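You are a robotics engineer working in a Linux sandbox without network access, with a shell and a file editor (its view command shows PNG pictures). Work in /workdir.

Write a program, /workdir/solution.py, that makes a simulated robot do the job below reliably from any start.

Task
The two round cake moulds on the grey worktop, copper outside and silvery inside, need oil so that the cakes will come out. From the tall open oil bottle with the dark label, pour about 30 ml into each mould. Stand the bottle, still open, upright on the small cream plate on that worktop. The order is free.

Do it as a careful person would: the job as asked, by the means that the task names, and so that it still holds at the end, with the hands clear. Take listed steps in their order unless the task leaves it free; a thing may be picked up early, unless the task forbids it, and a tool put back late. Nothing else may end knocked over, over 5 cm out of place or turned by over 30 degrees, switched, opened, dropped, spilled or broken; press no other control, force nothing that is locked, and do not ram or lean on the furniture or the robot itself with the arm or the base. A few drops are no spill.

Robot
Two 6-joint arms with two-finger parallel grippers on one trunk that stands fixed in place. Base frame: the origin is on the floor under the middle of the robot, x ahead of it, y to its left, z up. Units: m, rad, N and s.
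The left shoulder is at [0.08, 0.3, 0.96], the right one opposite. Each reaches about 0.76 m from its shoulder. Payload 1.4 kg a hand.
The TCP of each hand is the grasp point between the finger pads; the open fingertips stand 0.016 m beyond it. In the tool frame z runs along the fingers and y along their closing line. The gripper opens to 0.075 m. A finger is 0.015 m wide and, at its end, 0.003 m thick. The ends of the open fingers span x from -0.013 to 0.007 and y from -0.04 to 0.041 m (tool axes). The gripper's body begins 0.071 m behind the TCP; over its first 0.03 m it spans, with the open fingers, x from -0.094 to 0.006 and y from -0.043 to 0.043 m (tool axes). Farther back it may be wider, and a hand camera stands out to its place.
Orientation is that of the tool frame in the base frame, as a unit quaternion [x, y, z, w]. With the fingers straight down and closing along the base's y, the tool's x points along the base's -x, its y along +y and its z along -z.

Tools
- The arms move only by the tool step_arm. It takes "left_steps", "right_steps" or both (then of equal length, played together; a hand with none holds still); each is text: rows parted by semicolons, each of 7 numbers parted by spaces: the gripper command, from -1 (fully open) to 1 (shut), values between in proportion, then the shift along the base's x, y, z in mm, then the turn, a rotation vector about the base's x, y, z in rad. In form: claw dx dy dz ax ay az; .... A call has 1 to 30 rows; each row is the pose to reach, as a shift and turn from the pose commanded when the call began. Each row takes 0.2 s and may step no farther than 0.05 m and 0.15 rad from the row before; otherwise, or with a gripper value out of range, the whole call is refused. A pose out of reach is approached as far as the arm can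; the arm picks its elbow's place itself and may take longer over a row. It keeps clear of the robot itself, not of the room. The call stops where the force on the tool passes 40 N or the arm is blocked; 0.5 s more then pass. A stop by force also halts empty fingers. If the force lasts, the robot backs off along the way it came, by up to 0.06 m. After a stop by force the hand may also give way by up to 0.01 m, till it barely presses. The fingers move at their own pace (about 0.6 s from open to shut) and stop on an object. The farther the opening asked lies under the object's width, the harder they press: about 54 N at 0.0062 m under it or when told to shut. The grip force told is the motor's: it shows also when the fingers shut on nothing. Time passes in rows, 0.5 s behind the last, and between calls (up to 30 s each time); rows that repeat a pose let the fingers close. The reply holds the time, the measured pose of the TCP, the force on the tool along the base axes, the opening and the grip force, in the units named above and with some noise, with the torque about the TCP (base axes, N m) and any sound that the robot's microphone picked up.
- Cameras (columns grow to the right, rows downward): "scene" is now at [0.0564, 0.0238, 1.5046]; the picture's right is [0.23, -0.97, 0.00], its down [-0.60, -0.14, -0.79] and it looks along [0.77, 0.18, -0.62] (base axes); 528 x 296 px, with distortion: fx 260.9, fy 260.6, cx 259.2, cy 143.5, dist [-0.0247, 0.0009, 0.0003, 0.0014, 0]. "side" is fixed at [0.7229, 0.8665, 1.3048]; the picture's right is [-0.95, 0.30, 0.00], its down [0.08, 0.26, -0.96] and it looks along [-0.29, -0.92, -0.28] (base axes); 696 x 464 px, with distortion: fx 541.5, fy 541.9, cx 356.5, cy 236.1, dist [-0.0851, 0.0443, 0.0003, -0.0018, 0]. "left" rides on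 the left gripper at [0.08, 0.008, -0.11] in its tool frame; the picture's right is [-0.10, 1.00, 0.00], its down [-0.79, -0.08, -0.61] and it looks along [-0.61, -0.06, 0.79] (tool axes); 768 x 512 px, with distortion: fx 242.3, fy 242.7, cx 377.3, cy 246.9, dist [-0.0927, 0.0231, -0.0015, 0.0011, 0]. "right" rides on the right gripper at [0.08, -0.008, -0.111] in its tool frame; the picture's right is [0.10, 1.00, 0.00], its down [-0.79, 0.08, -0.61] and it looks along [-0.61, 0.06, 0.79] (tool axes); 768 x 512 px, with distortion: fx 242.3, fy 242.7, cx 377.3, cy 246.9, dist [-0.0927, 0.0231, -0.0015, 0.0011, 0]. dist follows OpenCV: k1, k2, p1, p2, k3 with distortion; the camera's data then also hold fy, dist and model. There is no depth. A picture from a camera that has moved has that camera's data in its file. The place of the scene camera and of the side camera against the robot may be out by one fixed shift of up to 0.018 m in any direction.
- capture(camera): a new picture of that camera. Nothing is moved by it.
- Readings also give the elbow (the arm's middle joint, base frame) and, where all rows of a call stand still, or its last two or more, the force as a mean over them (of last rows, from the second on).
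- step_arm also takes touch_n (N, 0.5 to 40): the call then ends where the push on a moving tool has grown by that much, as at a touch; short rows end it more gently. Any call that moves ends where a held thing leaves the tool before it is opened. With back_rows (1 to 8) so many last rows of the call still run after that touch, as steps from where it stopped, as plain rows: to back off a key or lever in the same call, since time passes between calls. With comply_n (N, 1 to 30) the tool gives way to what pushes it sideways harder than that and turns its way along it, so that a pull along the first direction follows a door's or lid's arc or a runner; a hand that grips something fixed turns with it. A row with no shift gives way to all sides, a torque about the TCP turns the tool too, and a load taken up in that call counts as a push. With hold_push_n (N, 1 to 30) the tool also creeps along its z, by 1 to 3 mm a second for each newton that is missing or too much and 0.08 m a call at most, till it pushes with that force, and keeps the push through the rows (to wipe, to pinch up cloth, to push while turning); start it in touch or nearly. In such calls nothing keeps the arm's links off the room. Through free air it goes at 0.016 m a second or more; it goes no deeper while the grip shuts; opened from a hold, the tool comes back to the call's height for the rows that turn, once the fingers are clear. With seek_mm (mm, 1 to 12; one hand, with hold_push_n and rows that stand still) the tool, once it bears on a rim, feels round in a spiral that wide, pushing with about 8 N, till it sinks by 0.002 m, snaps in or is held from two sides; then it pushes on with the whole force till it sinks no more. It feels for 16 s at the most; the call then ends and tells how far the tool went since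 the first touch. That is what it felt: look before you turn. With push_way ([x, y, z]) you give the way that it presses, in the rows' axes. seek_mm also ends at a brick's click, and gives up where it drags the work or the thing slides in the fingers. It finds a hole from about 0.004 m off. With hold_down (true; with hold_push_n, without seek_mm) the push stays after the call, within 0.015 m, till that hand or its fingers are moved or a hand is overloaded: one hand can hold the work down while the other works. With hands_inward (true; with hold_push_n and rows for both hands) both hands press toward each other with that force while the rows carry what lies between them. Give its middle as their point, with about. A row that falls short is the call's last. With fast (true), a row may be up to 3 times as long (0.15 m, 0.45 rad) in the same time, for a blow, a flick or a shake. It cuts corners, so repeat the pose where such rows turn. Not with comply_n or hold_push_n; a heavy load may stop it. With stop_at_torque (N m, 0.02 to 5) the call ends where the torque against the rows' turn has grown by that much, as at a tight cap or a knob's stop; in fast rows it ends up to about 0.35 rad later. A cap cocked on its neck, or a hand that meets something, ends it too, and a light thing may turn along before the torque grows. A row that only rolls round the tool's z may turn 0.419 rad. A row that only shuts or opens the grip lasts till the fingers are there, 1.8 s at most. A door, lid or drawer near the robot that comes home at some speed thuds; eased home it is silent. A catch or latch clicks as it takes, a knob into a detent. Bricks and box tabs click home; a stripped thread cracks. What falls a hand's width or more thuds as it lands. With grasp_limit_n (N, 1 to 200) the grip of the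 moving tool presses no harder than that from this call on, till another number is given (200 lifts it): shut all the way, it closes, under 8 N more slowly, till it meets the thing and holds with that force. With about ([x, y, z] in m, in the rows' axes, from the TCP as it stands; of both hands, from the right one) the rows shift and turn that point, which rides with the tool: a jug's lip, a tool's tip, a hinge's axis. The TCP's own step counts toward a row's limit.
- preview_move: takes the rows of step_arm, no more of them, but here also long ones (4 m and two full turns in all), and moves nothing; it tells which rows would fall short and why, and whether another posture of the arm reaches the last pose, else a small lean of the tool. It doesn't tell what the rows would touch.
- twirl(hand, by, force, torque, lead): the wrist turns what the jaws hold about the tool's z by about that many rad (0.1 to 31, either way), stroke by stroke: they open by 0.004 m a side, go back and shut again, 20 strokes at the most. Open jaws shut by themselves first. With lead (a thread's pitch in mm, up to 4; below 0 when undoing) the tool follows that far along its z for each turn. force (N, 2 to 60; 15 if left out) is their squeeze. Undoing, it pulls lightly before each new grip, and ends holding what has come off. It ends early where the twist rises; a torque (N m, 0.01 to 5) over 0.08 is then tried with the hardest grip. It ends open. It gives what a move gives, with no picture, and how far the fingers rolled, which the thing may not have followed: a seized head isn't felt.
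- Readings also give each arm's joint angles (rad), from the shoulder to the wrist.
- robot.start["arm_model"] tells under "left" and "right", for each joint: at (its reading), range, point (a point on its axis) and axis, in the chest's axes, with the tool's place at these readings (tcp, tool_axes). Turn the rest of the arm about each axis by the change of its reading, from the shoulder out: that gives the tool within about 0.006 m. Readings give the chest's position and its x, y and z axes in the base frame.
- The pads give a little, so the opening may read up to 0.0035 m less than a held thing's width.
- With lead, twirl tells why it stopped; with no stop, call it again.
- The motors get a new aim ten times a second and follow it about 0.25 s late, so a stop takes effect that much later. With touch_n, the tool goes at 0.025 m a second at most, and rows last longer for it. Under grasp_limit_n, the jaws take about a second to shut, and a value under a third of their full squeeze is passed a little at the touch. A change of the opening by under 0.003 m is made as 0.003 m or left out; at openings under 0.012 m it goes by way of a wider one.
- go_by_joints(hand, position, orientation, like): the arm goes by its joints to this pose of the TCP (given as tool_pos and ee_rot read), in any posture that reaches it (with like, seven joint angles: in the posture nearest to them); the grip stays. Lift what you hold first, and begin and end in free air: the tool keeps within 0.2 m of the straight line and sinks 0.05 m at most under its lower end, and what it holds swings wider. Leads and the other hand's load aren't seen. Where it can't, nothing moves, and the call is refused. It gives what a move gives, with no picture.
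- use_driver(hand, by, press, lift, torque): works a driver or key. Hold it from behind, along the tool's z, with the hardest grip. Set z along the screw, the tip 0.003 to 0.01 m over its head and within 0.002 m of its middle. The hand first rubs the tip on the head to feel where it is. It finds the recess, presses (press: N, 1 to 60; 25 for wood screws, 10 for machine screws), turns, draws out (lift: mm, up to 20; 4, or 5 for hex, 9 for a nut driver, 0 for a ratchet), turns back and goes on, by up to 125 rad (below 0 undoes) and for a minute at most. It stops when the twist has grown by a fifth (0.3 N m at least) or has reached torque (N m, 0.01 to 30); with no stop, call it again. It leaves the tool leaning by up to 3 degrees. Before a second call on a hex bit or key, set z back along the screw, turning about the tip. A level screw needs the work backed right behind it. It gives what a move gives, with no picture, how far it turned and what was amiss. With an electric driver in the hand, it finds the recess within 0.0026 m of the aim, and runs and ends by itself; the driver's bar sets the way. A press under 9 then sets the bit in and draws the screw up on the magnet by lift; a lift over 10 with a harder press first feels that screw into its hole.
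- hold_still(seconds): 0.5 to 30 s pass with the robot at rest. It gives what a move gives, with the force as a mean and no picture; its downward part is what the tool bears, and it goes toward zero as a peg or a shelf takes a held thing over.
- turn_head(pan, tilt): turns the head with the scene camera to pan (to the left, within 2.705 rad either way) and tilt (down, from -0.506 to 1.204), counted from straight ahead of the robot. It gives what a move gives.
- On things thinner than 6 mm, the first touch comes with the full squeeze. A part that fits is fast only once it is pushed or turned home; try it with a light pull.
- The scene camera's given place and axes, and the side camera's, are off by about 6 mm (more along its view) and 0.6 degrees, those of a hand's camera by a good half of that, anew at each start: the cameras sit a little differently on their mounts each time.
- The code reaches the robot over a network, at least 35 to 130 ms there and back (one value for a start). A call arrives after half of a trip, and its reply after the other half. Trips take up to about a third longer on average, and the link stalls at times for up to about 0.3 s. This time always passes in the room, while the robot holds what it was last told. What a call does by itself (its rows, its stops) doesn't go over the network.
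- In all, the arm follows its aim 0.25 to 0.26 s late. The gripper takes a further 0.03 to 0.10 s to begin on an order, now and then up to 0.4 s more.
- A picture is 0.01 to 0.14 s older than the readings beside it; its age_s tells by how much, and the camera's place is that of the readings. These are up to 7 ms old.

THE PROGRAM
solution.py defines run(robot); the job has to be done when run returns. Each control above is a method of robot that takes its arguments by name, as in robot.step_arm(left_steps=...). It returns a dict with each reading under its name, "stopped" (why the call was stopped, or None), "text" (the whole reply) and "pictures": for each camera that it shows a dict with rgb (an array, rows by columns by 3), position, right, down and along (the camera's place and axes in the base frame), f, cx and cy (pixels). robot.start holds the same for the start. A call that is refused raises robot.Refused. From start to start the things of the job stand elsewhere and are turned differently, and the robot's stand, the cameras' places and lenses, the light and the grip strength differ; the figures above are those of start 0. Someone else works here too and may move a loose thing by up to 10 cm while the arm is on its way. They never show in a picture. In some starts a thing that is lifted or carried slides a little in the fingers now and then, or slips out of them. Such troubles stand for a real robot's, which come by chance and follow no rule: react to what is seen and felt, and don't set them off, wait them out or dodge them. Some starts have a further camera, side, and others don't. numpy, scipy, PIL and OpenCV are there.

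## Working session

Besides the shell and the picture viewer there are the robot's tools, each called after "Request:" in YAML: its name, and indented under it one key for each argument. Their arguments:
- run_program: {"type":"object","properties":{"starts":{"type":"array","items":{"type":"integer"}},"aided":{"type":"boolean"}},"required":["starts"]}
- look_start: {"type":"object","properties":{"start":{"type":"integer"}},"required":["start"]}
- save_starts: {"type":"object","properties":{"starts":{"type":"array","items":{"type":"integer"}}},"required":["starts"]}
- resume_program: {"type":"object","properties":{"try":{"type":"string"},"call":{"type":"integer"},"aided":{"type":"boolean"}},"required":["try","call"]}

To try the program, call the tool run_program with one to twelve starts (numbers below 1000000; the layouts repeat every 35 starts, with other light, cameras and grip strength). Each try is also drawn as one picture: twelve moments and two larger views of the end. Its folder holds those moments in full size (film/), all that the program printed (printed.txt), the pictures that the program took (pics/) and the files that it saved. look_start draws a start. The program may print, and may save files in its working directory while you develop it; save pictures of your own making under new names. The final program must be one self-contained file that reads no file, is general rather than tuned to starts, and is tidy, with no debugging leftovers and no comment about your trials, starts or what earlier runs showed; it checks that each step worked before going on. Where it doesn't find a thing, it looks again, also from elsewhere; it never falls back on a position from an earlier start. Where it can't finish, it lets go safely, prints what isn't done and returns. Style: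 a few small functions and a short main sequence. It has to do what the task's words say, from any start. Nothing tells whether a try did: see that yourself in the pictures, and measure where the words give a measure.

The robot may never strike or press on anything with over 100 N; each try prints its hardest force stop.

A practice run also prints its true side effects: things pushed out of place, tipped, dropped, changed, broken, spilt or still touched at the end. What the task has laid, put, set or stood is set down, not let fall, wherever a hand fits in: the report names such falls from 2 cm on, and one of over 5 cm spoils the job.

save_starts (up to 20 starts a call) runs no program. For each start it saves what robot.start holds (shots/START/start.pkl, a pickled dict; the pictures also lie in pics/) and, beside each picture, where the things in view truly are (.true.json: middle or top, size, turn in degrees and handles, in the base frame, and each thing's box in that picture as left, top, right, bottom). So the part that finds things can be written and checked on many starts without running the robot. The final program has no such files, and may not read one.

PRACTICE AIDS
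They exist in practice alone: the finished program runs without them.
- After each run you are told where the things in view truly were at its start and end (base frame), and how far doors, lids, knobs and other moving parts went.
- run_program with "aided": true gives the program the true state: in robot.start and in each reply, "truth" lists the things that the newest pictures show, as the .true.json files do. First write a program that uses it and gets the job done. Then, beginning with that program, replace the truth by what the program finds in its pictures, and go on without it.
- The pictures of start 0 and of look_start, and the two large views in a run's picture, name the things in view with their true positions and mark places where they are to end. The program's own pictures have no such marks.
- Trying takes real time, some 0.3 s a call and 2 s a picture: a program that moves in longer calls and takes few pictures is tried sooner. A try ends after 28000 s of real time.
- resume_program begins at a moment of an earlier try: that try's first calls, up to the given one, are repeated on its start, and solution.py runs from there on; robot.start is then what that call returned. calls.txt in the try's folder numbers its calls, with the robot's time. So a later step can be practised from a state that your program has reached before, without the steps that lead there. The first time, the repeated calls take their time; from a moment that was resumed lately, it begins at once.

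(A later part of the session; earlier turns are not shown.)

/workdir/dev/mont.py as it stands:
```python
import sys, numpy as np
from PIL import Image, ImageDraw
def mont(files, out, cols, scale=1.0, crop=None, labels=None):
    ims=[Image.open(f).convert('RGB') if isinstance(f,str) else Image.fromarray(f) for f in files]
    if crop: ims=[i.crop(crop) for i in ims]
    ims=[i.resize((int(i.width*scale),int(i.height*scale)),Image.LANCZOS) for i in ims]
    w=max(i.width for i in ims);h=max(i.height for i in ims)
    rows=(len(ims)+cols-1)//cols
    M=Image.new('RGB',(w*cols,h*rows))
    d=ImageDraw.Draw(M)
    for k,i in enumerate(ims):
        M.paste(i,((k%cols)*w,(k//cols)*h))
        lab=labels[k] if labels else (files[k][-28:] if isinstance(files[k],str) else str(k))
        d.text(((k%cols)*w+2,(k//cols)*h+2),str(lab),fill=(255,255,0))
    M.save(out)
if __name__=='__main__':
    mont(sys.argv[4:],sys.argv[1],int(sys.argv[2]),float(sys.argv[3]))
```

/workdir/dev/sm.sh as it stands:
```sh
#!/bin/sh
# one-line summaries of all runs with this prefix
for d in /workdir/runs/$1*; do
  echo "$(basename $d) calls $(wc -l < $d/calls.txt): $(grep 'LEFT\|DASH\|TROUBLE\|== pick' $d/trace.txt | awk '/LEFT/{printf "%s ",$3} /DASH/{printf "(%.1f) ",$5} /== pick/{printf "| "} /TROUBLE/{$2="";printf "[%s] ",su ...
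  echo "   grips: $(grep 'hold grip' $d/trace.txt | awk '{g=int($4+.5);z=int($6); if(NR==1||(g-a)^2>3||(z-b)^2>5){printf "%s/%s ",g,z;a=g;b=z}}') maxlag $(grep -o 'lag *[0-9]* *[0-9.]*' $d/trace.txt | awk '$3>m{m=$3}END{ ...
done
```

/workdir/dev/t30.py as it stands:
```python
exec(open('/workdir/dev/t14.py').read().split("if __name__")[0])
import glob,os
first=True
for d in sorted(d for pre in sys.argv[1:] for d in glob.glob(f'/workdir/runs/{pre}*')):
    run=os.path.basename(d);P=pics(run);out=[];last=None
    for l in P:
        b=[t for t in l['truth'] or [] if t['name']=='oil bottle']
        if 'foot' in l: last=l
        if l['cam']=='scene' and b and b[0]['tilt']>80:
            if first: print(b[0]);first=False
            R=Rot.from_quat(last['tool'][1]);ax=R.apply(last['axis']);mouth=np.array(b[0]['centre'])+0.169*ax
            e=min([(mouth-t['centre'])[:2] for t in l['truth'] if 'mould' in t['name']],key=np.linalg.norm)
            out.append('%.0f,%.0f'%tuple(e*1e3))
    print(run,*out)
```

Request:
run_program:
  starts: [2,7,11,19,24,33]
  aided: true

```text
start 2: the program ran to its end; ended at 176 s after 110 calls; force stops 0; side effects: none; picture: runs/023_start2/film.png
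truly, at the start (base frame, m): oil bottle middle [0.59, -0.189, 1.059], turned -58.0 degrees; copper cake mould middle [0.59, 0.13, 0.931], turned -90.0 degrees; copper cake mould middle [0.57, -0.05, 0.931], turned -90.0 degrees; dessert plate middle [0.566, -0.364, 0.901], turned 114.0 degrees; lid middle [0.5, -0.17, 0.898], turned -90.0 degrees; hob four zone key middle [0.504, 0.49, 0.896], slid to -0.0 (shut 0.0, open 0.002); oven temperature dial middle [0.479, 0.5, 0.764], turned to 0.0 degrees (shut 0.0, open 260.0); hob three zone key middle [0.504, 0.53, 0.896], slid to -0.0 (shut 0.0, open 0.002); utensil drawer middle [0.656, -0.261, 0.753], slid to 0.0 (shut 0.0, open 0.359); hob two zone key middle [0.504, 0.57, 0.896], slid to -0.0 (shut 0.0, open 0.002); hob one zone key middle [0.504, 0.61, 0.896], slid to -0.0 (shut 0.0, open 0.002); cutlery drawer middle [0.656, 0.142, 0.753], slid to 0.0 (shut 0.0, open 0.359); lamp button middle [0.765, 0.125, 0.908], slid to -0.0 (shut 0.0, open 0.004); kitchen roll middle [0.75, -0.115, 1.002], turned -90.0 degrees; tea towel middle [0.696, -0.457, 1.126], its own corners [[0.659, -0.503, 0.891], [0.601, -0.503, 0.951], [0.693, -0.453, 1.495], [0.661, -0.391, 1.111]], 8% lying open; bottle stopper middle [0.825, -0.2, 0.909], turned -90.0 degrees
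truly, at the end (base frame, m): oil bottle middle [0.588, -0.372, 1.064], turned -69.0 degrees; copper cake mould middle [0.59, 0.13, 0.931], turned -90.0 degrees; copper cake mould middle [0.57, -0.05, 0.931], turned -90.0 degrees; dessert plate middle [0.567, -0.364, 0.901], turned 114.0 degrees; hob four zone key middle [0.504, 0.49, 0.896], slid to -0.0 (shut 0.0, open 0.002); hob three zone key middle [0.504, 0.53, 0.896], slid to -0.0 (shut 0.0, open 0.002); hob two zone key middle [0.504, 0.57, 0.896], slid to -0.0 (shut 0.0, open 0.002); hob one zone key middle [0.504, 0.61, 0.896], slid to -0.0 (shut 0.0, open 0.002); oven temperature dial middle [0.479, 0.5, 0.764], turned to 0.0 degrees (shut 0.0, open 260.0); lid middle [0.5, -0.17, 0.898], turned -90.0 degrees; tea towel middle [0.696, -0.457, 1.126], its own corners [[0.659, -0.503, 0.891], [0.601, -0.503, 0.951], [0.693, -0.453, 1.495], [0.661, -0.391, 1.111]], 8% lying open
truly, parts that move: hob four zone key slides from 0 (shut) to 2 (open) mm: -0 at the start, -0 to -0 on the way, -0 at the end; oven temperature dial turns from 0 (shut) to 260 (open) degrees: 0 at the start, 0 to 0 on the way, 0 at the end; hob three zone key slides from 0 (shut) to 2 (open) mm: -0 at the start, -0 to -0 on the way, -0 at the end; utensil drawer slides from 0 (shut) to 359 (open) mm: 0 at the start, 0 to 0 on the way, 0 at the end; hob two zone key slides from 0 (shut) to 2 (open) mm: -0 at the start, -0 to -0 on the way, -0 at the end; hob one zone key slides from 0 (shut) to 2 (open) mm: -0 at the start, -0 to -0 on the way, -0 at the end; cutlery drawer slides from 0 (shut) to 359 (open) mm: 0 at the start, 0 to 0 on the way, 0 at the end; lamp button slides from 0 (shut) to 4 (open) mm: -0 at the start, -0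 to -0 on the way, -0 at the end
Done. The moulds got 29.5 and 30.8 ml.

start 7: the program ran to its end; ended at 955 s after 459 calls; force stops 0; side effects: none; picture: runs/023_start7/film.png
truly, at the start (base frame, m): oil bottle middle [0.73, -0.09, 1.059], turned -90.0 degrees; copper cake mould middle [0.69, 0.23, 0.931], turned -90.0 degrees; copper cake mould middle [0.67, 0.05, 0.931], turned -90.0 degrees; dessert plate middle [0.664, -0.263, 0.901], turned 136.0 degrees; lid middle [0.6, -0.07, 0.898], turned -90.0 degrees; hob four zone key middle [0.604, 0.59, 0.896], slid to -0.0 (shut 0.0, open 0.002); oven temperature dial middle [0.579, 0.6, 0.764], turned to 0.0 degrees (shut 0.0, open 260.0); cutlery drawer middle [0.756, 0.242, 0.753], slid to 0.0 (shut 0.0, open 0.359); hob three zone key middle [0.604, 0.63, 0.896], slid to -0.0 (shut 0.0, open 0.002); utensil drawer middle [0.756, -0.161, 0.753], slid to 0.0 (shut 0.0, open 0.359); hob two zone key middle [0.604, 0.67, 0.896], slid to -0.0 (shut 0.0, open 0.002)
truly, at the end (base frame, m): oil bottle middle [0.664, -0.263, 1.064], turned -101.0 degrees; copper cake mould middle [0.69, 0.23, 0.931], turned -90.0 degrees; copper cake mould middle [0.67, 0.05, 0.931], turned -90.0 degrees; dessert plate middle [0.664, -0.263, 0.901], turned 136.0 degrees; hob four zone key middle [0.604, 0.59, 0.896], slid to -0.0 (shut 0.0, open 0.002); hob three zone key middle [0.604, 0.63, 0.896], slid to -0.0 (shut 0.0, open 0.002); oven temperature dial middle [0.579, 0.6, 0.764], turned to 0.0 degrees (shut 0.0, open 260.0); hob two zone key middle [0.604, 0.67, 0.896], slid to -0.0 (shut 0.0, open 0.002)
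truly, parts that move: hob four zone key slides from 0 (shut) to 2 (open) mm: -0 at the start, -0 to -0 on the way, -0 at the end; oven temperature dial turns from 0 (shut) to 260 (open) degrees: 0 at the start, 0 to 0 on the way, 0 at the end; cutlery drawer slides from 0 (shut) to 359 (open) mm: 0 at the start, 0 to 0 on the way, 0 at the end; hob three zone key slides from 0 (shut) to 2 (open) mm: -0 at the start, -0 to -0 on the way, -0 at the end; utensil drawer slides from 0 (shut) to 359 (open) mm: 0 at the start, 0 to 0 on the way, 0 at the end; hob two zone key slides from 0 (shut) to 2 (open) mm: -0 at the start, -0 to -0 on the way, -0 at the end; lamp button slides from 0 (shut) to 4 (open) mm: -0 at the start, -0 to -0 on the way, -0 at the end
Trouble: the bottle isn't where it was.
Trouble: the mould wasn't found.
Trouble: the mould wasn't found.
Trouble: the mould wasn't found.
Trouble: the mould wasn't found.
Trouble: the mould wasn't found.
Trouble: the mould wasn't found.
Trouble: the mould wasn't found.
Trouble: the mould wasn't found.
Trouble: the mould wasn't found.
Not done: a mould has only 0 ml.

start 11: the program ran to its end; ended at 794 s after 330 calls; force stops 0; side effects: none; picture: runs/023_start11/film.png
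truly, at the start (base frame, m): oil bottle middle [0.769, -0.092, 1.059], turned 2.0 degrees; copper cake mould middle [0.69, 0.23, 0.931], turned -90.0 degrees; copper cake mould middle [0.67, 0.05, 0.931], turned -90.0 degrees; dessert plate middle [0.621, -0.202, 0.901], turned 176.0 degrees; lid middle [0.6, -0.07, 0.898], turned -90.0 degrees; hob four zone key middle [0.604, 0.59, 0.896], slid to -0.0 (shut 0.0, open 0.002); oven temperature dial middle [0.579, 0.6, 0.764], turned to 0.0 degrees (shut 0.0, open 260.0); cutlery drawer middle [0.756, 0.242, 0.753], slid to 0.0 (shut 0.0, open 0.359); hob three zone key middle [0.604, 0.63, 0.896], slid to -0.0 (shut 0.0, open 0.002); utensil drawer middle [0.756, -0.161, 0.753], slid to 0.0 (shut 0.0, open 0.359); hob two zone key middle [0.604, 0.67, 0.896], slid to -0.0 (shut 0.0, open 0.002)
truly, at the end (base frame, m): oil bottle middle [0.63, -0.2, 1.064], turned -1.0 degrees; copper cake mould middle [0.69, 0.23, 0.931], turned -90.0 degrees; copper cake mould middle [0.67, 0.05, 0.931], turned -90.0 degrees; dessert plate middle [0.621, -0.202, 0.901], turned 176.0 degrees; hob four zone key middle [0.604, 0.59, 0.896], slid to -0.0 (shut 0.0, open 0.002); hob three zone key middle [0.604, 0.63, 0.896], slid to -0.0 (shut 0.0, open 0.002); oven temperature dial middle [0.579, 0.6, 0.764], turned to 0.0 degrees (shut 0.0, open 260.0); hob two zone key middle [0.604, 0.67, 0.896], slid to -0.0 (shut 0.0, open 0.002)
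truly, parts that move: hob four zone key slides from 0 (shut) to 2 (open) mm: -0 at the start, -0 to -0 on the way, -0 at the end; oven temperature dial turns from 0 (shut) to 260 (open) degrees: 0 at the start, 0 to 0 on the way, 0 at the end; cutlery drawer slides from 0 (shut) to 359 (open) mm: 0 at the start, 0 to 0 on the way, 0 at the end; hob three zone key slides from 0 (shut) to 2 (open) mm: -0 at the start, -0 to -0 on the way, -0 at the end; utensil drawer slides from 0 (shut) to 359 (open) mm: 0 at the start, 0 to 0 on the way, 0 at the end; hob two zone key slides from 0 (shut) to 2 (open) mm: -0 at the start, -0 to -0 on the way, -0 at the end
Trouble: the bottle isn't where it was.
Trouble: a mould is out of reach.
Trouble: a mould is out of reach.
Trouble: a mould is out of reach.
Trouble: a mould is out of reach.
Trouble: a mould is out of reach.
Trouble: a mould is out of reach.
Trouble: a mould is out of reach.
Trouble: a mould is out of reach.
Trouble: a mould is out of reach.
Not done: a mould has only 0 ml.

start 19: the program ran to its end; ended at 280 s after 136 calls; force stops 0; side effects: none; picture: runs/023_start19/film.png
truly, at the start (base frame, m): oil bottle middle [0.698, -0.084, 1.059], turned 81.0 degrees; copper cake mould middle [0.596, 0.289, 0.931], turned -90.0 degrees; copper cake mould middle [0.549, 0.096, 0.931], turned -177.0 degrees; dessert plate middle [0.526, -0.205, 0.901], turned 86.0 degrees; cutlery drawer middle [0.656, 0.292, 0.753], slid to 0.0 (shut 0.0, open 0.359); lid middle [0.5, -0.02, 0.898], turned -90.0 degrees; utensil drawer middle [0.656, -0.111, 0.753], slid to 0.0 (shut 0.0, open 0.359); lamp button middle [0.765, 0.275, 0.908], slid to -0.0 (shut 0.0, open 0.004); tea towel middle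 [0.696, -0.307, 1.126], its own corners [[0.659, -0.353, 0.891], [0.601, -0.353, 0.951], [0.693, -0.303, 1.495], [0.661, -0.241, 1.111]], 8% lying open; oven temperature dial middle [0.479, 0.65, 0.764], turned to 0.0 degrees (shut 0.0, open 260.0); battery table lamp middle [0.809, 0.275, 1.036], turned -90.0 degrees
truly, at the end (base frame, m): oil bottle middle [0.527, -0.21, 1.064], turned 77.0 degrees; copper cake mould middle [0.596, 0.289, 0.931], turned -90.0 degrees; copper cake mould middle [0.549, 0.096, 0.931], turned -177.0 degrees; dessert plate middle [0.526, -0.205, 0.901], turned 86.0 degrees; oven temperature dial middle [0.479, 0.65, 0.764], turned to 0.0 degrees (shut 0.0, open 260.0); tea towel middle [0.696, -0.307, 1.126], its own corners [[0.659, -0.353, 0.891], [0.601, -0.353, 0.951], [0.693, -0.303, 1.495], [0.661, -0.241, 1.111]], 8% lying open
truly, parts that move: cutlery drawer slides from 0 (shut) to 359 (open) mm: 0 at the start, 0 to 0 on the way, 0 at the end; utensil drawer slides from 0 (shut) to 359 (open) mm: 0 at the start, 0 to 0 on the way, 0 at the end; lamp button slides from 0 (shut) to 4 (open) mm: -0 at the start, -0 to -0 on the way, -0 at the end; oven temperature dial turns from 0 (shut) to 260 (open) degrees: 0 at the start, 0 to 0 on the way, 0 at the end
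Trouble: the bottle isn't where it was.
Trouble: the bottle has slid in the fingers.
Done. The moulds got 28.8 and 29.9 ml.

start 24: the program ran to its end; ended at 240 s after 128 calls; force stops 0; side effects: none; picture: runs/023_start24/film.png
truly, at the start (base frame, m): oil bottle middle [0.68, -0.14, 1.059], turned -90.0 degrees; copper cake mould middle [0.64, 0.18, 0.931], turned -90.0 degrees; copper cake mould middle [0.62, 0.0, 0.931], turned -90.0 degrees; dessert plate middle [0.614, -0.299, 0.901], turned -15.0 degrees; lid middle [0.55, -0.12, 0.898], turned -90.0 degrees; hob four zone key middle [0.554, 0.54, 0.896], slid to -0.0 (shut 0.0, open 0.002); oven temperature dial middle [0.529, 0.55, 0.764], turned to 0.0 degrees (shut 0.0, open 260.0); hob three zone key middle [0.554, 0.58, 0.896], slid to -0.0 (shut 0.0, open 0.002); utensil drawer middle [0.706, -0.211, 0.753], slid to 0.0 (shut 0.0, open 0.359); cutlery drawer middle [0.706, 0.192, 0.753], slid to 0.0 (shut 0.0, open 0.359); hob two zone key middle [0.554, 0.62, 0.896], slid to -0.0 (shut 0.0, open 0.002); hob one zone key middle [0.554, 0.66, 0.896], slid to -0.0 (shut 0.0, open 0.002); tea towel middle [0.746, -0.407, 1.126], its own corners [[0.709, -0.453, 0.891], [0.651, -0.453, 0.951], [0.743, -0.403, 1.495], [0.711, -0.341, 1.111]], 8% lying open; lamp button middle [0.815, 0.175, 0.908], slid to -0.0 (shut 0.0, open 0.004)
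truly, at the end (base frame, m): oil bottle middle [0.616, -0.302, 1.064], turned -105.0 degrees; copper cake mould middle [0.64, 0.18, 0.931], turned -90.0 degrees; copper cake mould middle [0.62, 0.0, 0.931], turned -90.0 degrees; dessert plate middle [0.614, -0.299, 0.901], turned -15.0 degrees; hob four zone key middle [0.554, 0.54, 0.896], slid to -0.0 (shut 0.0, open 0.002); hob three zone key middle [0.554, 0.58, 0.896], slid to -0.0 (shut 0.0, open 0.002); hob two zone key middle [0.554, 0.62, 0.896], slid to -0.0 (shut 0.0, open 0.002); oven temperature dial middle [0.529, 0.55, 0.764], turned to 0.0 degrees (shut 0.0, open 260.0); hob one zone key middle [0.554, 0.66, 0.896], slid to -0.0 (shut 0.0, open 0.002); lid middle [0.55, -0.12, 0.898], turned -90.0 degrees; tea towel middle [0.746, -0.407, 1.126], its own corners [[0.709, -0.453, 0.891], [0.651, -0.453, 0.951], [0.743, -0.403, 1.495], [0.711, -0.341, 1.111]], 8% lying open
truly, parts that move: hob four zone key slides from 0 (shut) to 2 (open) mm: -0 at the start, -0 to -0 on the way, -0 at the end; oven temperature dial turns from 0 (shut) to 260 (open) degrees: 0 at the start, 0 to 0 on the way, 0 at the end; hob three zone key slides from 0 (shut) to 2 (open) mm: -0 at the start, -0 to -0 on the way, -0 at the end; utensil drawer slides from 0 (shut) to 359 (open) mm: 0 at the start, 0 to 0 on the way, 0 at the end; cutlery drawer slides from 0 (shut) to 359 (open) mm: 0 at the start, 0 to 0 on the way, 0 at the end; hob two zone key slides from 0 (shut) to 2 (open) mm: -0 at the start, -0 to -0 on the way, -0 at the end; hob one zone key slides from 0 (shut) to 2 (open) mm: -0 at the start, -0 to -0 on the way, -0 at the end; lamp button slides from 0 (shut) to 4 (open) mm: -0 at the start, -0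 to -0 on the way, -0 at the end
Trouble: the bottle isn't where it was.
Done. The moulds got 29.9 and 29.3 ml.

start 33: the program ran to its end; ended at 230 s after 124 calls; force stops 0; side effects: none; picture: runs/023_start33/film.png
truly, at the start (base frame, m): oil bottle middle [0.663, -0.136, 1.059], turned 96.0 degrees; copper cake mould middle [0.59, 0.18, 0.931], turned -90.0 degrees; copper cake mould middle [0.57, 0.0, 0.931], turned -90.0 degrees; dessert plate middle [0.571, -0.306, 0.901], turned -154.0 degrees; lid middle [0.5, -0.12, 0.898], turned -90.0 degrees; hob four zone key middle [0.504, 0.54, 0.896], slid to -0.0 (shut 0.0, open 0.002); oven temperature dial middle [0.479, 0.55, 0.764], turned to 0.0 degrees (shut 0.0, open 260.0); hob three zone key middle [0.504, 0.58, 0.896], slid to -0.0 (shut 0.0, open 0.002); utensil drawer middle [0.656, -0.211, 0.753], slid to 0.0 (shut 0.0, open 0.359); cutlery drawer middle [0.656, 0.192, 0.753], slid to 0.0 (shut 0.0, open 0.359); lamp button middle [0.765, 0.175, 0.908], slid to -0.0 (shut 0.0, open 0.004); tea towel middle [0.696, -0.407, 1.126], its own corners [[0.659, -0.453, 0.891], [0.601, -0.453, 0.951], [0.693, -0.403, 1.495], [0.661, -0.341, 1.111]], 8% lying open; kitchen roll middle [0.75, -0.065, 1.002], turned -90.0 degrees; battery table lamp middle [0.809, 0.175, 1.036], turned -90.0 degrees
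truly, at the end (base frame, m): oil bottle middle [0.572, -0.312, 1.064], turned 87.0 degrees; copper cake mould middle [0.59, 0.18, 0.931], turned -90.0 degrees; copper cake mould middle [0.57, 0.0, 0.931], turned -90.0 degrees; dessert plate middle [0.571, -0.306, 0.901], turned -154.0 degrees; hob four zone key middle [0.504, 0.54, 0.896], slid to -0.0 (shut 0.0, open 0.002); hob three zone key middle [0.504, 0.58, 0.896], slid to -0.0 (shut 0.0, open 0.002); oven temperature dial middle [0.479, 0.55, 0.764], turned to 0.0 degrees (shut 0.0, open 260.0); tea towel middle [0.696, -0.407, 1.126], its own corners [[0.659, -0.453, 0.891], [0.601, -0.453, 0.951], [0.693, -0.403, 1.495], [0.661, -0.341, 1.111]], 8% lying open; lid middle [0.5, -0.12, 0.898], turned -90.0 degrees
truly, parts that move: hob four zone key slides from 0 (shut) to 2 (open) mm: -0 at the start, -0 to -0 on the way, -0 at the end; oven temperature dial turns from 0 (shut) to 260 (open) degrees: 0 at the start, 0 to 0 on the way, 0 at the end; hob three zone key slides from 0 (shut) to 2 (open) mm: -0 at the start, -0 to -0 on the way, -0 at the end; utensil drawer slides from 0 (shut) to 359 (open) mm: 0 at the start, 0 to 0 on the way, 0 at the end; cutlery drawer slides from 0 (shut) to 359 (open) mm: 0 at the start, 0 to 0 on the way, 0 at the end; lamp button slides from 0 (shut) to 4 (open) mm: -0 at the start, -0 to -0 on the way, -0 at the end
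Trouble: the bottle isn't where it was.
Done. The moulds got 29.2 and 28.7 ml.
```

```bash
cd /workdir; sh dev/sm.sh 023 | cut -c1-330; grep -H CORRUPT runs/023*/trace.txt; grep -n "CORRUPT mould" -A22 runs/023_start7/trace.txt | grep -v "label\|oil \|hold grip" | tail -22 | cut -c1-170; grep "search.*mould" runs/023_start7/trace.txt | head -16
```

```text
023_start11 calls 330: | [24.5  the bottle isn't where it was] | 156.5 (94.6) 145.3 (95.4) 133.3 (95.0) 128.1 [143.1  a mould is out of reach] | [216.4  a mould is out of reach] | [292.8  a mould is out of reach] | [369.2  a mould is out of reach] | [445.1  a mould is out of reach] | [521.5  a mould is out of reach] | [599.0  a 
   grips: 118/1 122/-1 124/0 119/0 121/0 124/0 122/0 124/0 126/0 119/-1 123/0  maxlag 10.2
023_start19 calls 136: | [24.7  the bottle isn't where it was] | [79.0  the bottle has slid in the fingers] | 160.5 (94.3) 148.6 (95.2) 131.7 132.6 (95.7) 120.9 (96.6) 110.2 (96.3) 102.8 
   grips: 116/2 123/-2  maxlag 10.8
023_start2 calls 110: | 144.5 (95.3) 128.3 (95.7) 116.8 (94.3) 115.1 116.3 (96.8) 102.2 (97.5) 85.5 
   grips: 125/0  maxlag 9.2
023_start24 calls 128: | [22.9  the bottle isn't where it was] | 129.9 (96.2) 112.9 (96.5) 107.3 (96.7) 100.0 101.6 (98.0) 91.2 (98.9) 76.6 (98.0) 72.3 
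   grips: 122/-3 121/-6 124/-6  maxlag 9.3
023_start33 calls 124: | [24.6  the bottle isn't where it was] | 145.7 (95.2) 136.1 (96.2) 116.5 117.8 (96.7) 108.9 (97.7) 95.0 (97.2) 90.0 (96.6) 89.2 
   grips: 120/-3 122/-3  maxlag 9.3
023_start7 calls 459: | [24.9  the bottle isn't where it was] | 119.3 (96.8) 105.3 (97.5) 91.5 (96.0) 90.8 90.6 [156.4  the mould wasn't found] | 90.4 [248.2  the mould wasn't found] | 90.9 [342.6  the mould wasn't found] | 89.8 [441.0  the mould wasn't found] | 90.0 [538.5  the mould wasn't found] | 90.5 [632.1  the mould wasn'
   grips: 123/-2 121/-3 124/-4 123/-1 122/-4 124/-1 123/-5 121/-6 120/-2 118/-4 123/-2 121/-4 125/-2 123/-4 121/-4  maxlag 11.7
runs/023_start11/trace.txt:  19.7 CORRUPT bottle [65.2 53.6  0. ] skip 0
runs/023_start11/trace.txt:  86.9 CORRUPT mould [-59.8  32.6   0. ]
runs/023_start11/trace.txt: 143.1 CORRUPT mould [88.1 38.5  0. ]
runs/023_start11/trace.txt: 143.1 CORRUPT plate [33.1 47.5  0. ]
runs/023_start19/trace.txt:  19.3 CORRUPT bottle [-58.7  70.9   0. ] skip 1
runs/023_start19/trace.txt: 143.0 CORRUPT mould [-58.5 -37.5   0. ]
runs/023_start19/trace.txt: 184.7 CORRUPT mould [ 41.5 -49.    0. ]
runs/023_start19/trace.txt: 242.4 CORRUPT plate [ 44.  -44.2   0. ]
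runs/023_start2/trace.txt:  17.9 CORRUPT bottle [-24.8   6.    0. ] skip 2
runs/023_start2/trace.txt:  45.3 CORRUPT mould [ 29.2 -61.7   0. ]
runs/023_start2/trace.txt:  98.4 CORRUPT mould [ 4.7 70.8  0. ]
runs/023_start2/trace.txt: 143.7 CORRUPT plate [-69.5  11.1   0. ]
runs/023_start24/trace.txt:  19.4 CORRUPT bottle [ -9.  -89.2   0. ] skip 0
runs/023_start24/trace.txt:  82.1 CORRUPT mould [25.6 47.7  0. ]
runs/023_start24/trace.txt: 138.9 CORRUPT mould [-88.   46.3   0. ]
runs/023_start24/trace.txt: 204.0 CORRUPT plate [-62.  -26.3   0. ]
runs/023_start33/trace.txt:  18.9 CORRUPT bottle [-7.3 87.1  0. ] skip 1
runs/023_start33/trace.txt:  83.6 CORRUPT mould [-29.6 -65.9   0. ]
runs/023_start33/trace.txt: 124.6 CORRUPT mould [-61.  -77.6   0. ]
runs/023_start33/trace.txt: 195.9 CORRUPT plate [ 55.5 -65.3   0. ]
runs/023_start7/trace.txt:  19.5 CORRUPT bottle [ 12.6 -47.9   0. ] skip 1
runs/023_start7/trace.txt:  85.3 CORRUPT mould [ 1.1 57.8  0. ]
runs/023_start7/trace.txt: 141.0 CORRUPT mould [-58.1  40.3   0. ]
runs/023_start7/trace.txt: 156.4 CORRUPT plate [66.5  5.6  0. ]
63-  95.2 c38 look pic 14 bias [ 0.8  2.4 -3.8]  ([0.652, -0.059, 1.062], 90, [1.023, 1.101])
66-  97.1 c39 move r 1 0.644 -0.117 1.065 err [ 1.2  0.8 -0.9] [-0.6  0.4  0.1] dq [-0.   0.3 -0.3  0.4 -0.2 -0.4] lag 32  5.7 op 60.0
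67-  97.1    search pic 15 mould_score 0.668 0.037 e[ -1.9 -12.5] 0.63
68-  99.2 c41 move r 1 0.639 -0.178 1.065 err [-0.7  0.  -0.1] [ 0.1 -0.1  0. ] dq [ 0.  -0.1  0.2 -0.3  0.   0.1] lag 33  5.8 op 60.0
69-  99.2 c42 look pic 16 bias [ 0.6  2.6 -3.7]  ([0.649, -0.119, 1.063], 89, [1.023, 1.104])
72- 101.1 c43 move r 1 0.640 -0.177 1.065 err [ 1.3 -0.8 -2.2] [-0.2  0.6 -0.2] dq [-0.1  0.2 -0.3  0.7  0.1  0.1] lag 35  6.5 op 60.0
--
122: 141.0 CORRUPT mould [-58.1  40.3   0. ]
123- 144.9 c71 move r 1 0.591 0.039 1.130 err [ 1.7  2.4 -7.5] [-0.7  0.7  0.1] dq [ 0.   1.  -0.7  0.7 -0.   0.1] lag 37  5.6 op 60.0
124- 144.9 c72 look pic 28 bias [ 0.8  2.7 -3.6] [-0.4  0.2  0.3] ([0.591, 0.093, 1.149], 50, [1.009, 1.29])
128- 147.8 c73 move r 1 0.591 0.040 1.130 err [-1.2 -2.   4.3] [ 0.5 -0.5  0.1] dq [-0.1 -0.9  1.  -0.9 -0.1 -0. ] lag 31  4.9 op 60.0
129- 147.8 c74 look pic 29 bias [ 0.8  2.7 -3.6] [-0.4  0.2  0.3] ([0.586, 0.083, 1.168], 41, [1.013, 1.323])
133- 147.8 LEFT 90.6
134- 151.3 c75 move r 1 0.603 0.047 1.065 err [-0.1  2.4 -4.4] [-1.2  0.8 -0. ] dq [ 0.2  0.7 -0.8  0.9  0.1 -0.5] lag 35  5.3 op 60.0
135- 151.3 c76 look pic 30 bias [ 0.4  2.3 -4.3]  ([0.61, 0.11, 1.054], 93, [1.006, 1.102])
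138- 153.2 c77 move r 1 0.602 0.048 1.065 err [-1.8 -0.9  1. ] [ 0.1 -0.2 -0.2] dq [ 0.1 -0.5  0.9 -0.9  0.3 -0.3] lag 32  4.8 op 60.0
139- 153.2    search pic 31 mould_score 0.728 0.296 e[37.9 65.9] 0.29
140- 154.7    search pic 32 mould_score 0.682 0.225 e[-8.1 -5.1] 0.35
141- 156.4    search pic 33 mould_score 0.736 0.303 e[45.9 72.9] 0.28
142- 156.4 TROUBLE the mould wasn't found
143- 156.4 == recover
144- 156.4 CORRUPT plate [66.5  5.6  0. ]
  12.9    search pic 3 mould_score 0.673 0.059 e[3. 9.] 0.83 0.691 0.241 e[ 1. 11.] 0.78
  19.5    search pic 4 mould_score 0.667 0.039 e[ -3. -11.] 0.64
  19.5    search pic 4 mould_score 0.692 0.223 e[ 2. -7.] 0.66
  97.1    search pic 15 mould_score 0.668 0.037 e[ -1.9 -12.5] 0.63
 101.1    search pic 17 mould_score 0.664 0.035 e[ -5.9 -14.5] 0.82
 116.2    search pic 21 mould_score 0.666 0.033 e[ -3.9 -16.5] 0.79
 131.2    search pic 25 mould_score 0.666 0.032 e[ -3.9 -17.5] 0.73
 153.2    search pic 31 mould_score 0.728 0.296 e[37.9 65.9] 0.29
 154.7    search pic 32 mould_score 0.682 0.225 e[-8.1 -5.1] 0.35
 156.4    search pic 33 mould_score 0.736 0.303 e[45.9 72.9] 0.28
 245.0    search pic 47 mould_score 0.724 0.298 e[33.9 67.9] 0.26
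 246.5    search pic 48 mould_score 0.685 0.224 e[-5.1 -6.1] 0.33
 248.2    search pic 49 mould_score 0.744 0.300 e[53.9 69.9] 0.26
 339.4    search pic 63 mould_score 0.717 0.301 e[26.9 70.9] 0.28
 340.9    search pic 64 mould_score 0.688 0.226 e[-2.1 -4.1] 0.32
 342.6    search pic 65 mould_score 0.743 0.307 e[52.9 76.9] 0.24
```

```bash
cd /workdir; cat dev/lg.py | head -40; python dev/lg.py 023_start7 2 1.6 - 3 15 31 32
```

```text
import sys,glob,pickle,numpy as np
sys.path.insert(0,'/workdir/dev')
from mont import mont
def load(run,name='log.pkl'):
    d=glob.glob(f'/workdir/runs/{run}*')[0]
    return pickle.load(open(glob.glob(f'{d}/**/{name}',recursive=True)[0],'rb'))
def pics(run): return [l for l in load(run) if l['kind']=='pic']
if __name__=='__main__':
    run,cols,scale,crop=sys.argv[1],int(sys.argv[2]),float(sys.argv[3]),sys.argv[4]
    crop=None if crop=='-' else tuple(map(int,crop.split(',')))
    P=pics(run);ims=[];labs=[]
    for n in map(int,sys.argv[5:]):
        a=P[n]['pic']['rgb']
        if P[n]['cam'] in('left','right'): a=a[::-1,::-1].copy()
        ims.append(a);labs.append(f"{n} {P[n]['cam']} {P[n]['tag']}")
    mont(ims,'/workdir/dev/m1.png',cols,scale,crop,labs)
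```

View /workdir/dev/m1.png

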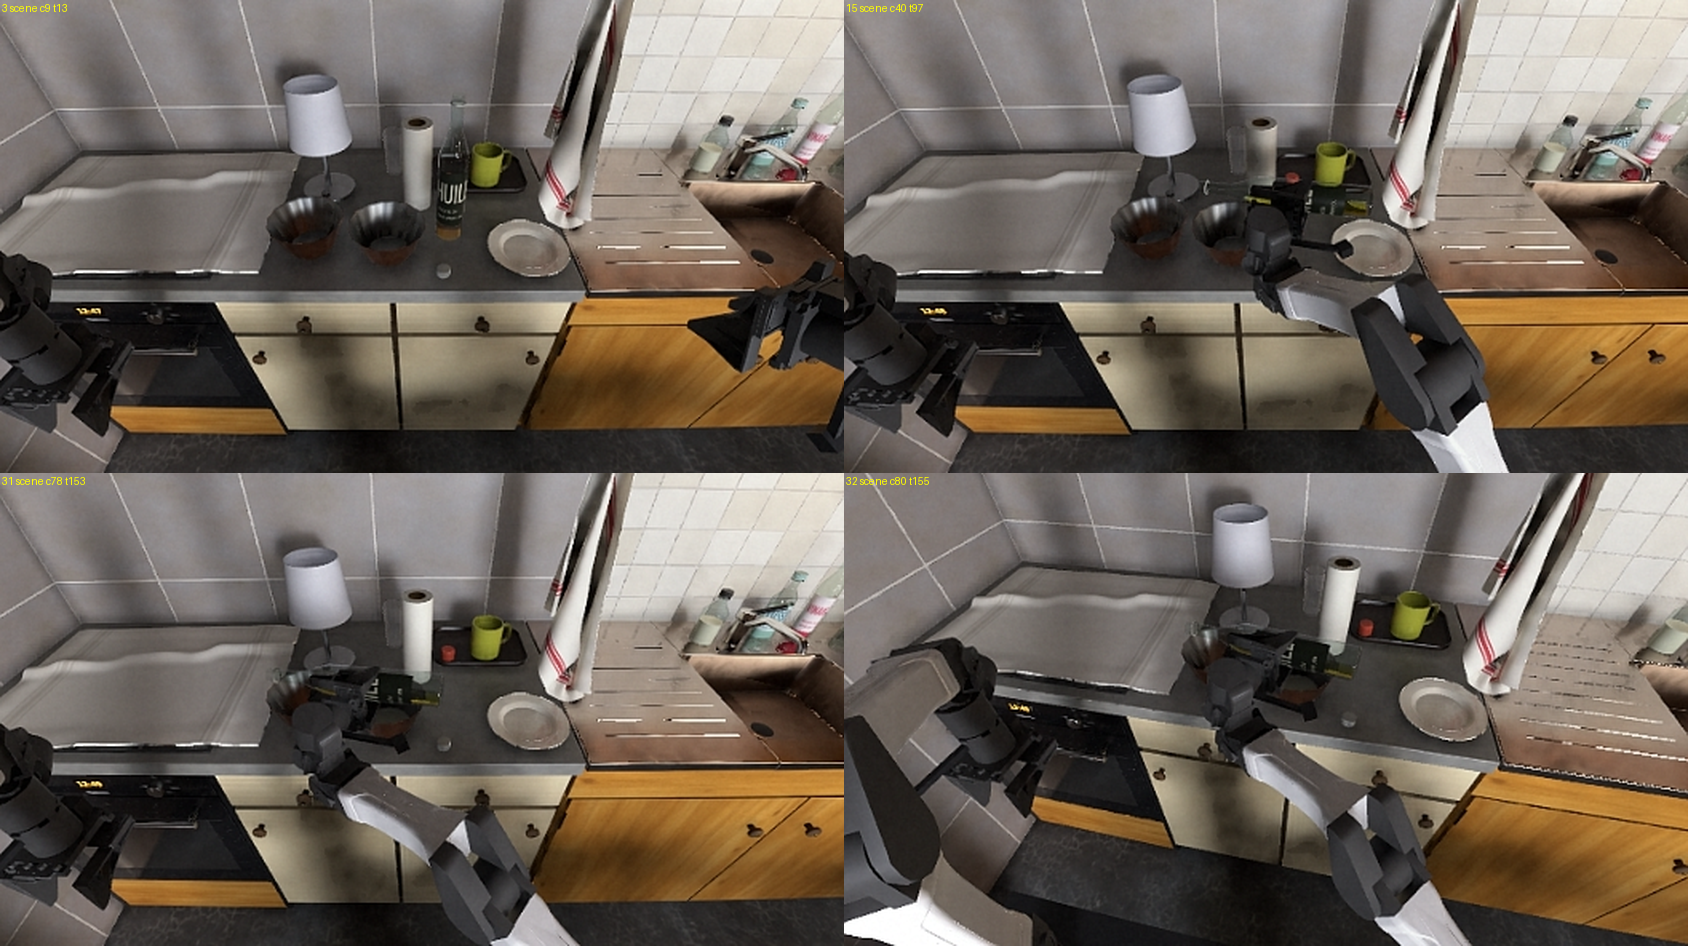

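```bash
cd /workdir; grep -n "TROUBLE the bottle has slid" -B14 -A16 runs/023_start19/trace.txt | cut -c1-175; grep -H "plate_score" runs/023_start{2,19,24,33}/trace.txt | cut -c1-120; grep "lag *[0-9]* 11\.[0-9]" runs/023_start7/trace.txt | cut -c1-170 | head -5
```

```text
30-  45.6 c19 move r 0 0.498 -0.126 1.031 err [0.3 1.  1. ] [ 0.3  0.  -0.2] dq [ 0.1  0.1 -0.3  0.2  0.3  0.3] lag  7  0.9 op 74.9
31-  45.6 c20 look pic 7 bias [-0.5 -0.2 -1.5]  ([0.698, -0.084, 1.059], 0, [0.89, 1.228])
32-  45.6    standing e [ 3.9 -2.1] z 0.8913 phi 165 sc 0.77
33-  54.5 c21 move r 0 0.574 -0.112 1.024 err [-1.2  0.7  1.5] [-0.  -0.3  0.1] dq [ 0.1 -0.3  0.3 -0.3  0.  -0.1] lag  8  1.0 op 74.9
34-  54.5 c22 look pic 8 bias [-0.3 -0.4 -1.5]  ([0.698, -0.084, 1.059], 0, [0.89, 1.228])
35-  54.5    standing e [ 2.  -1.7] z 0.8905 phi 165 sc 0.71
36-  63.0 c23 move r 0 0.641 -0.098 1.015 err [-0.   0.5  2.2] [-0.  -0.1  0.2] dq [-0.  -0.2 -0.2  0.2 -0.2 -0.1] lag 11  1.0 op 74.9
37-  63.0 c24 look pic 9 bias [-0.3 -0.2 -1.6]  ([0.698, -0.084, 1.059], 0, [0.89, 1.228])
38-  63.0    standing e [ 0.5 -3.2] z 0.8897 phi 160 sc 0.58
39-  70.9 c25 move r 0 0.649 -0.097 1.013 err [ 0.5 -0.   1.4] [ 0.2 -0.1  0.1] dq [-0.1 -0.  -0.1  0.  -0.2  0.2] lag 12  1.2 op 74.9
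40-  73.3 c26 move r 0 0.701 -0.087 1.012 err [-1.3 -0.7 -0.8] [-0.2  0.2  0.1] dq [-0.  -0.3  0.5  0.  -0.1 -0.2] lag 11  0.9 op 74.9
41-  79.0 c28 move r 1 0.700 -0.086 1.066 err [-0.4 -1.3 -5.7] [-0.5  0.9  0. ] dq [-0.1  0.2  0.   0.8 -0.1 -0.1] lag 54  9.3 op 60.3
42-  79.0 c29 look pic 10 bias [ 0.1 -0.  -1.6]  ([0.698, -0.084, 1.105], 2, [0.935, 1.275])
43-  79.0    label -0.0669 0.19/0.10
44:  79.0 TROUBLE the bottle has slid in the fingers
45-  79.0 == lower
46-  81.2 c30 move r 1 0.694 -0.090 1.043 err [ -0.9  -1.  -19.7] [-1.1  2.3 -0.1] dq [-0.   1.   0.6  0.9  0.1 -0.2] lag 67 10.8 op 60.3
47-  82.6 c31 move r 1 0.694 -0.090 1.031 err [ -1.6  -0.6 -10.9] [-0.5  1.6  0. ] dq [-0.   0.3  0.4  0.9 -0.1  0. ] lag 59  9.9 op 60.3
48-  84.1 c32 move r 1 0.694 -0.090 1.019 err [-0.5 -0.2 -7.5] [-0.3  1.   0. ] dq [-0.   0.4  0.1  0.6 -0.1  0. ] lag 55  9.3 op 60.3
49-  85.6 c33 move r 1 0.694 -0.090 1.007 err [0.6 0.2 5.1] [ 0.3 -0.9  0. ] dq [-0.  -0.2  0.1 -0.9 -0.1 -0.1] lag 42  7.3 op 60.3
50-  87.3 c34 move r 1 0.694 -0.090 0.995 err [ 1.7  0.6 15.4] [ 0.8 -2.4  0. ] dq [-0.  -0.6 -0.1 -1.8 -0.1 -0.1] lag 32  5.7 op 60.3
51-  90.0 c35 move r 0 0.696 -0.089 1.011 err [ 0.7 -0.5 -1.2] [-0.2  0.3  0.2] dq [-0.1  0.2 -0.3  0.5 -0.3 -0.1] lag 10  0.7 op 60.3
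52-  90.0 c36 look pic 11 bias [-0.3 -0.2 -1.4]  ([0.694, -0.085, 1.059], 1, [0.89, 1.229])
53-  90.0 == let_go
54-  97.0 c38 move r 0 0.550 -0.118 1.026 err [ 1.3 -0.9 -1.6] [-0.3  0.1 -0.3] dq [-0.   0.4 -0.2 -0.   0.3 -0.2] lag  7  0.8 op 74.9
55-  97.0 == recover
56-  97.0 == let_go
57- 102.6 c40 move r 0 0.404 -0.150 1.038 err [ 2.3 -0.3  0.2] [-0.1  0.  -0.2] dq [-0.2  0.5 -0.4 -0.2 -0.  -0. ] lag  7  1.0 op 74.9
58- 102.6 == pick_up
59- 104.7 c41 move r 0 0.493 -0.129 1.031 err [2.6 0.6 1. ] [ 0.  -0.1 -0.1] dq [-0.1  0.5 -0.6 -0.   0.  -0. ] lag  9  1.1 op 74.9
60- 104.7 c42 look pic 12 bias [-0.5 -0.3 -1.5]  ([0.697, -0.084, 1.059], 0, [0.89, 1.228])
runs/023_start2/trace.txt:  12.7    search pic 2 plate_score 0.580 -0.363 e[14.  1.] 0.95
runs/023_start2/trace.txt:  17.9    search pic 4 plate_score 0.565 -0.358 e[-1.  6.] 0.92
runs/023_start2/trace.txt: 147.8    search pic 38 plate_score 0.581 -0.365 e[14.8 -0.5] 0.93
runs/023_start2/trace.txt: 176.2    search pic 42 plate_score 0.581 -0.366 e[13.8 -1.5] 0.69
runs/023_start19/trace.txt:  13.0    search pic 2 plate_score 0.535 -0.212 e[ 9. -7.] 0.86
runs/023_start19/trace.txt:  19.3    search pic 4 plate_score 0.534 -0.206 e[ 8. -1.] 0.89
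runs/023_start19/trace.txt: 248.9    search pic 45 plate_score 0.526 -0.210 e[ 0.5 -4.7] 0.86
runs/023_start19/trace.txt: 280.1    search pic 49 plate_score 0.526 -0.212 e[ 0.5 -6.7] 0.41
runs/023_start24/trace.txt:  13.0    search pic 2 plate_score 0.606 -0.298 e[-8.  1.] 0.91
runs/023_start24/trace.txt:  19.4    search pic 4 plate_score 0.619 -0.298 e[5. 1.] 0.88
runs/023_start24/trace.txt: 208.7    search pic 46 plate_score 0.612 -0.297 e[-2.3  2. ] 0.91
runs/023_start24/trace.txt: 239.6    search pic 50 plate_score 0.611 -0.298 e[-3.3  1. ] 0.46
runs/023_start33/trace.txt:  12.7    search pic 2 plate_score 0.576 -0.311 e[ 5. -5.] 0.94
runs/023_start33/trace.txt:  18.9    search pic 4 plate_score 0.581 -0.311 e[10. -5.] 0.92
runs/023_start33/trace.txt: 201.1    search pic 44 plate_score 0.577 -0.311 e[ 5.9 -5.3] 0.95
runs/023_start33/trace.txt: 230.2    search pic 48 plate_score 0.575 -0.309 e[ 3.9 -3.3] 0.52
  82.8 c30 move r 1 0.728 -0.103 1.130 err [  1.    0.7 -32.6] [-1.4  3.5  0.3] dq [ 0.   0.9  2.6  0.3 -0.2 -0.3] lag 81 11.7 op 60.0
```

```bash
cd /workdir; for s in 11 7 19; do echo $s; grep -A8 "op 7[45].[0-9]$" runs/023_start$s/trace.txt | grep "move r 1" | head -4 | cut -c1-170; done; python dev/t30.py 023 2>&1 | tail -12
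```

```text
11
  80.6 c28 move r 1 0.757 -0.093 1.067 err [-1.3 -1.3 -8.8] [-0.6  1.3  0. ] dq [-0.1 -0.3  1.3  0.4 -0.1 -0.2] lag 63 10.2 op 61.1
  84.4 c30 move r 1 0.728 -0.101 1.130 err [-1.6 -1.8 -6.9] [-0.6  1.1  0.1] dq [-0.1 -0.6  1.6  0.2 -0.2 -0.2] lag 59  9.9 op 61.1
 210.7 c96 move r 1 0.641 -0.196 1.073 err [ 2.  -0.9  7.3] [-0.  -0.5 -0.1] dq [-0.1 -0.  -1.2  0.7 -0.  -0.1] lag 43  8.1 op 60.7
 213.9 c98 move r 1 0.641 -0.196 1.130 err [ 1.1 -1.5  5.5] [-0.1 -0.3  0.1] dq [-0.2  0.1 -1.1  0.8 -0.3 -0.2] lag 45  8.4 op 60.7
7
  79.6 c28 move r 1 0.728 -0.103 1.066 err [-0.3 -0.8 -6.5] [-0.4  0.7  0. ] dq [-0.1  0.2  0.4  0.2 -0.1 -0.2] lag 55  8.8 op 60.0
  82.8 c30 move r 1 0.728 -0.103 1.130 err [  1.    0.7 -32.6] [-1.4  3.5  0.3] dq [ 0.   0.9  2.6  0.3 -0.2 -0.3] lag 81 11.7 op 60.0
 227.3 c110 move r 1 0.661 -0.276 1.072 err [-1.9 -1.8  5.4] [ 0.  -0.5 -0. ] dq [-0.2 -0.7  0.2 -0.  -0.2  0. ] lag 44  8.0 op 59.7
 230.4 c112 move r 1 0.661 -0.276 1.130 err [-1.2 -1.8  6.7] [-0.1 -0.8  0. ] dq [-0.2 -0.5 -0.1 -0.2 -0.3 -0.1] lag 43  7.8 op 59.7
19
  79.0 c28 move r 1 0.700 -0.086 1.066 err [-0.4 -1.3 -5.7] [-0.5  0.9  0. ] dq [-0.1  0.2  0.   0.8 -0.1 -0.1] lag 54  9.3 op 60.3
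  81.2 c30 move r 1 0.694 -0.090 1.043 err [ -0.9  -1.  -19.7] [-1.1  2.3 -0.1] dq [-0.   1.   0.6  0.9  0.1 -0.2] lag 67 10.8 op 60.3
  82.6 c31 move r 1 0.694 -0.090 1.031 err [ -1.6  -0.6 -10.9] [-0.5  1.6  0. ] dq [-0.   0.3  0.4  0.9 -0.1  0. ] lag 59  9.9 op 60.3
  84.1 c32 move r 1 0.694 -0.090 1.019 err [-0.5 -0.2 -7.5] [-0.3  1.   0. ] dq [-0.   0.4  0.1  0.6 -0.1  0. ] lag 55  9.3 op 60.3
{'name': 'oil bottle', 'centre': [0.595, -0.086, 1.066], 'size': [0.062, 0.062, 0.338], 'yaw': -9.0, 'tilt': 87, 'foot_top_z': [1.021, 1.111]}
023_start11 -52,31 15,-2 13,-4 14,-2
023_start19 -49,-33 3,7 4,7 48,-30 4,18 3,16 5,17
023_start2 34,-56 27,-6 24,-6 28,-5 6,75 6,75 23,-0 27,-4
023_start24 35,47 11,-4 7,-3 5,-3 -77,48 11,-1 7,-2 12,-0
023_start33 -23,-68 8,-0 4,-2 -55,-74 7,3 5,2 7,3 8,5
023_start7 11,61 7,-1 3,-2 6,-4 -59,44 -59,44 -58,44 -54,43 -53,43 -53,43 -53,45 -53,45 -53,45 -57,46 -57,46 -57,46 -53,45 -53,45 -53,45 -53,45 -53,45 -53,45 -54,44 -54,44 -54,44 -53,45 -53,45 -53,45 -53,44 -53,44 -53,44
```

```bash
cd /workdir; grep "label" runs/023_start19/trace.txt | awk '{printf "%s:%s ",$3,$4}'; echo; python dev/mg.py 023 | tail -20 | cut -c1-250; python dev/lg.py 023_start19 3 0.75 - 10 15 16 17 18 19
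```

```text
-0.0669:0.19/0.10 -0.0632:0.78/0.41 -0.0620:0.64/0.29 -0.0703:0.60/0.35 -0.0699:0.57/0.30 -0.0703:1.00/0.37 -0.0704:0.99/0.36 -0.0704:0.83/0.40 -0.0701:0.77/0.41 -0.0702:1.00/0.34 -0.0704:0.88/0.39 -0.0702:0.83/0.39 -0.0698:0.91/0.39 -0.0708:0.86/0.35 -0.0706:1.00/0.33 -0.0703:1.05/0.39 -0.0705:0.91/0.38 -0.0705:0.88/0.37 -0.0702:1.03/0.33 -0.0703:0.94/0.43 -0.0702:0.95/0.40 -0.0704:1.08/0.36 -0.0703:0.98/0.39 -0.0701:0.97/0.39 
3_11 b 0.43 p 0.68 m 0.77 hand 0.86 0.56 0.66 | m 0.77 p 0.41 st 0.17 lab 0.38 oil 0.31 extra 0
3_19 b 0.42 p 0.86 m 0.81 hand 0.89 0.6 0.5 | m 0.69 p 0.41 st 0.00 lab 0.19 oil 0.27 extra 0
3_2 b 0.50 p 0.95 m 0.87 hand 0.92 0.6 0.59 | m 0.42 p 0.69 st 0.57 lab 0.53 oil 0.15 extra 1
3_24 b 0.46 p 0.91 m 0.90 hand 0.88 0.63 0.64 | m 0.57 p 0.46 st 0.03 lab 0.59 oil 0.13 extra 2
3_33 b 0.43 p 0.94 m 0.86 hand 0.92 0.63 0.6 | m 0.84 p 0.52 st 0.00 lab 0.57 oil 0.21 extra 0
3_7 b 0.50 p 0.93 m 0.78 hand 0.89 0.64 0.66 | m 0.23 p 0.50 st 0.05 lab 0.49 oil 0.18 extra 0
tilt = 100.84 -0.0623*left + 0.94*sqrt(w) rms sqrt 0.36 28
```

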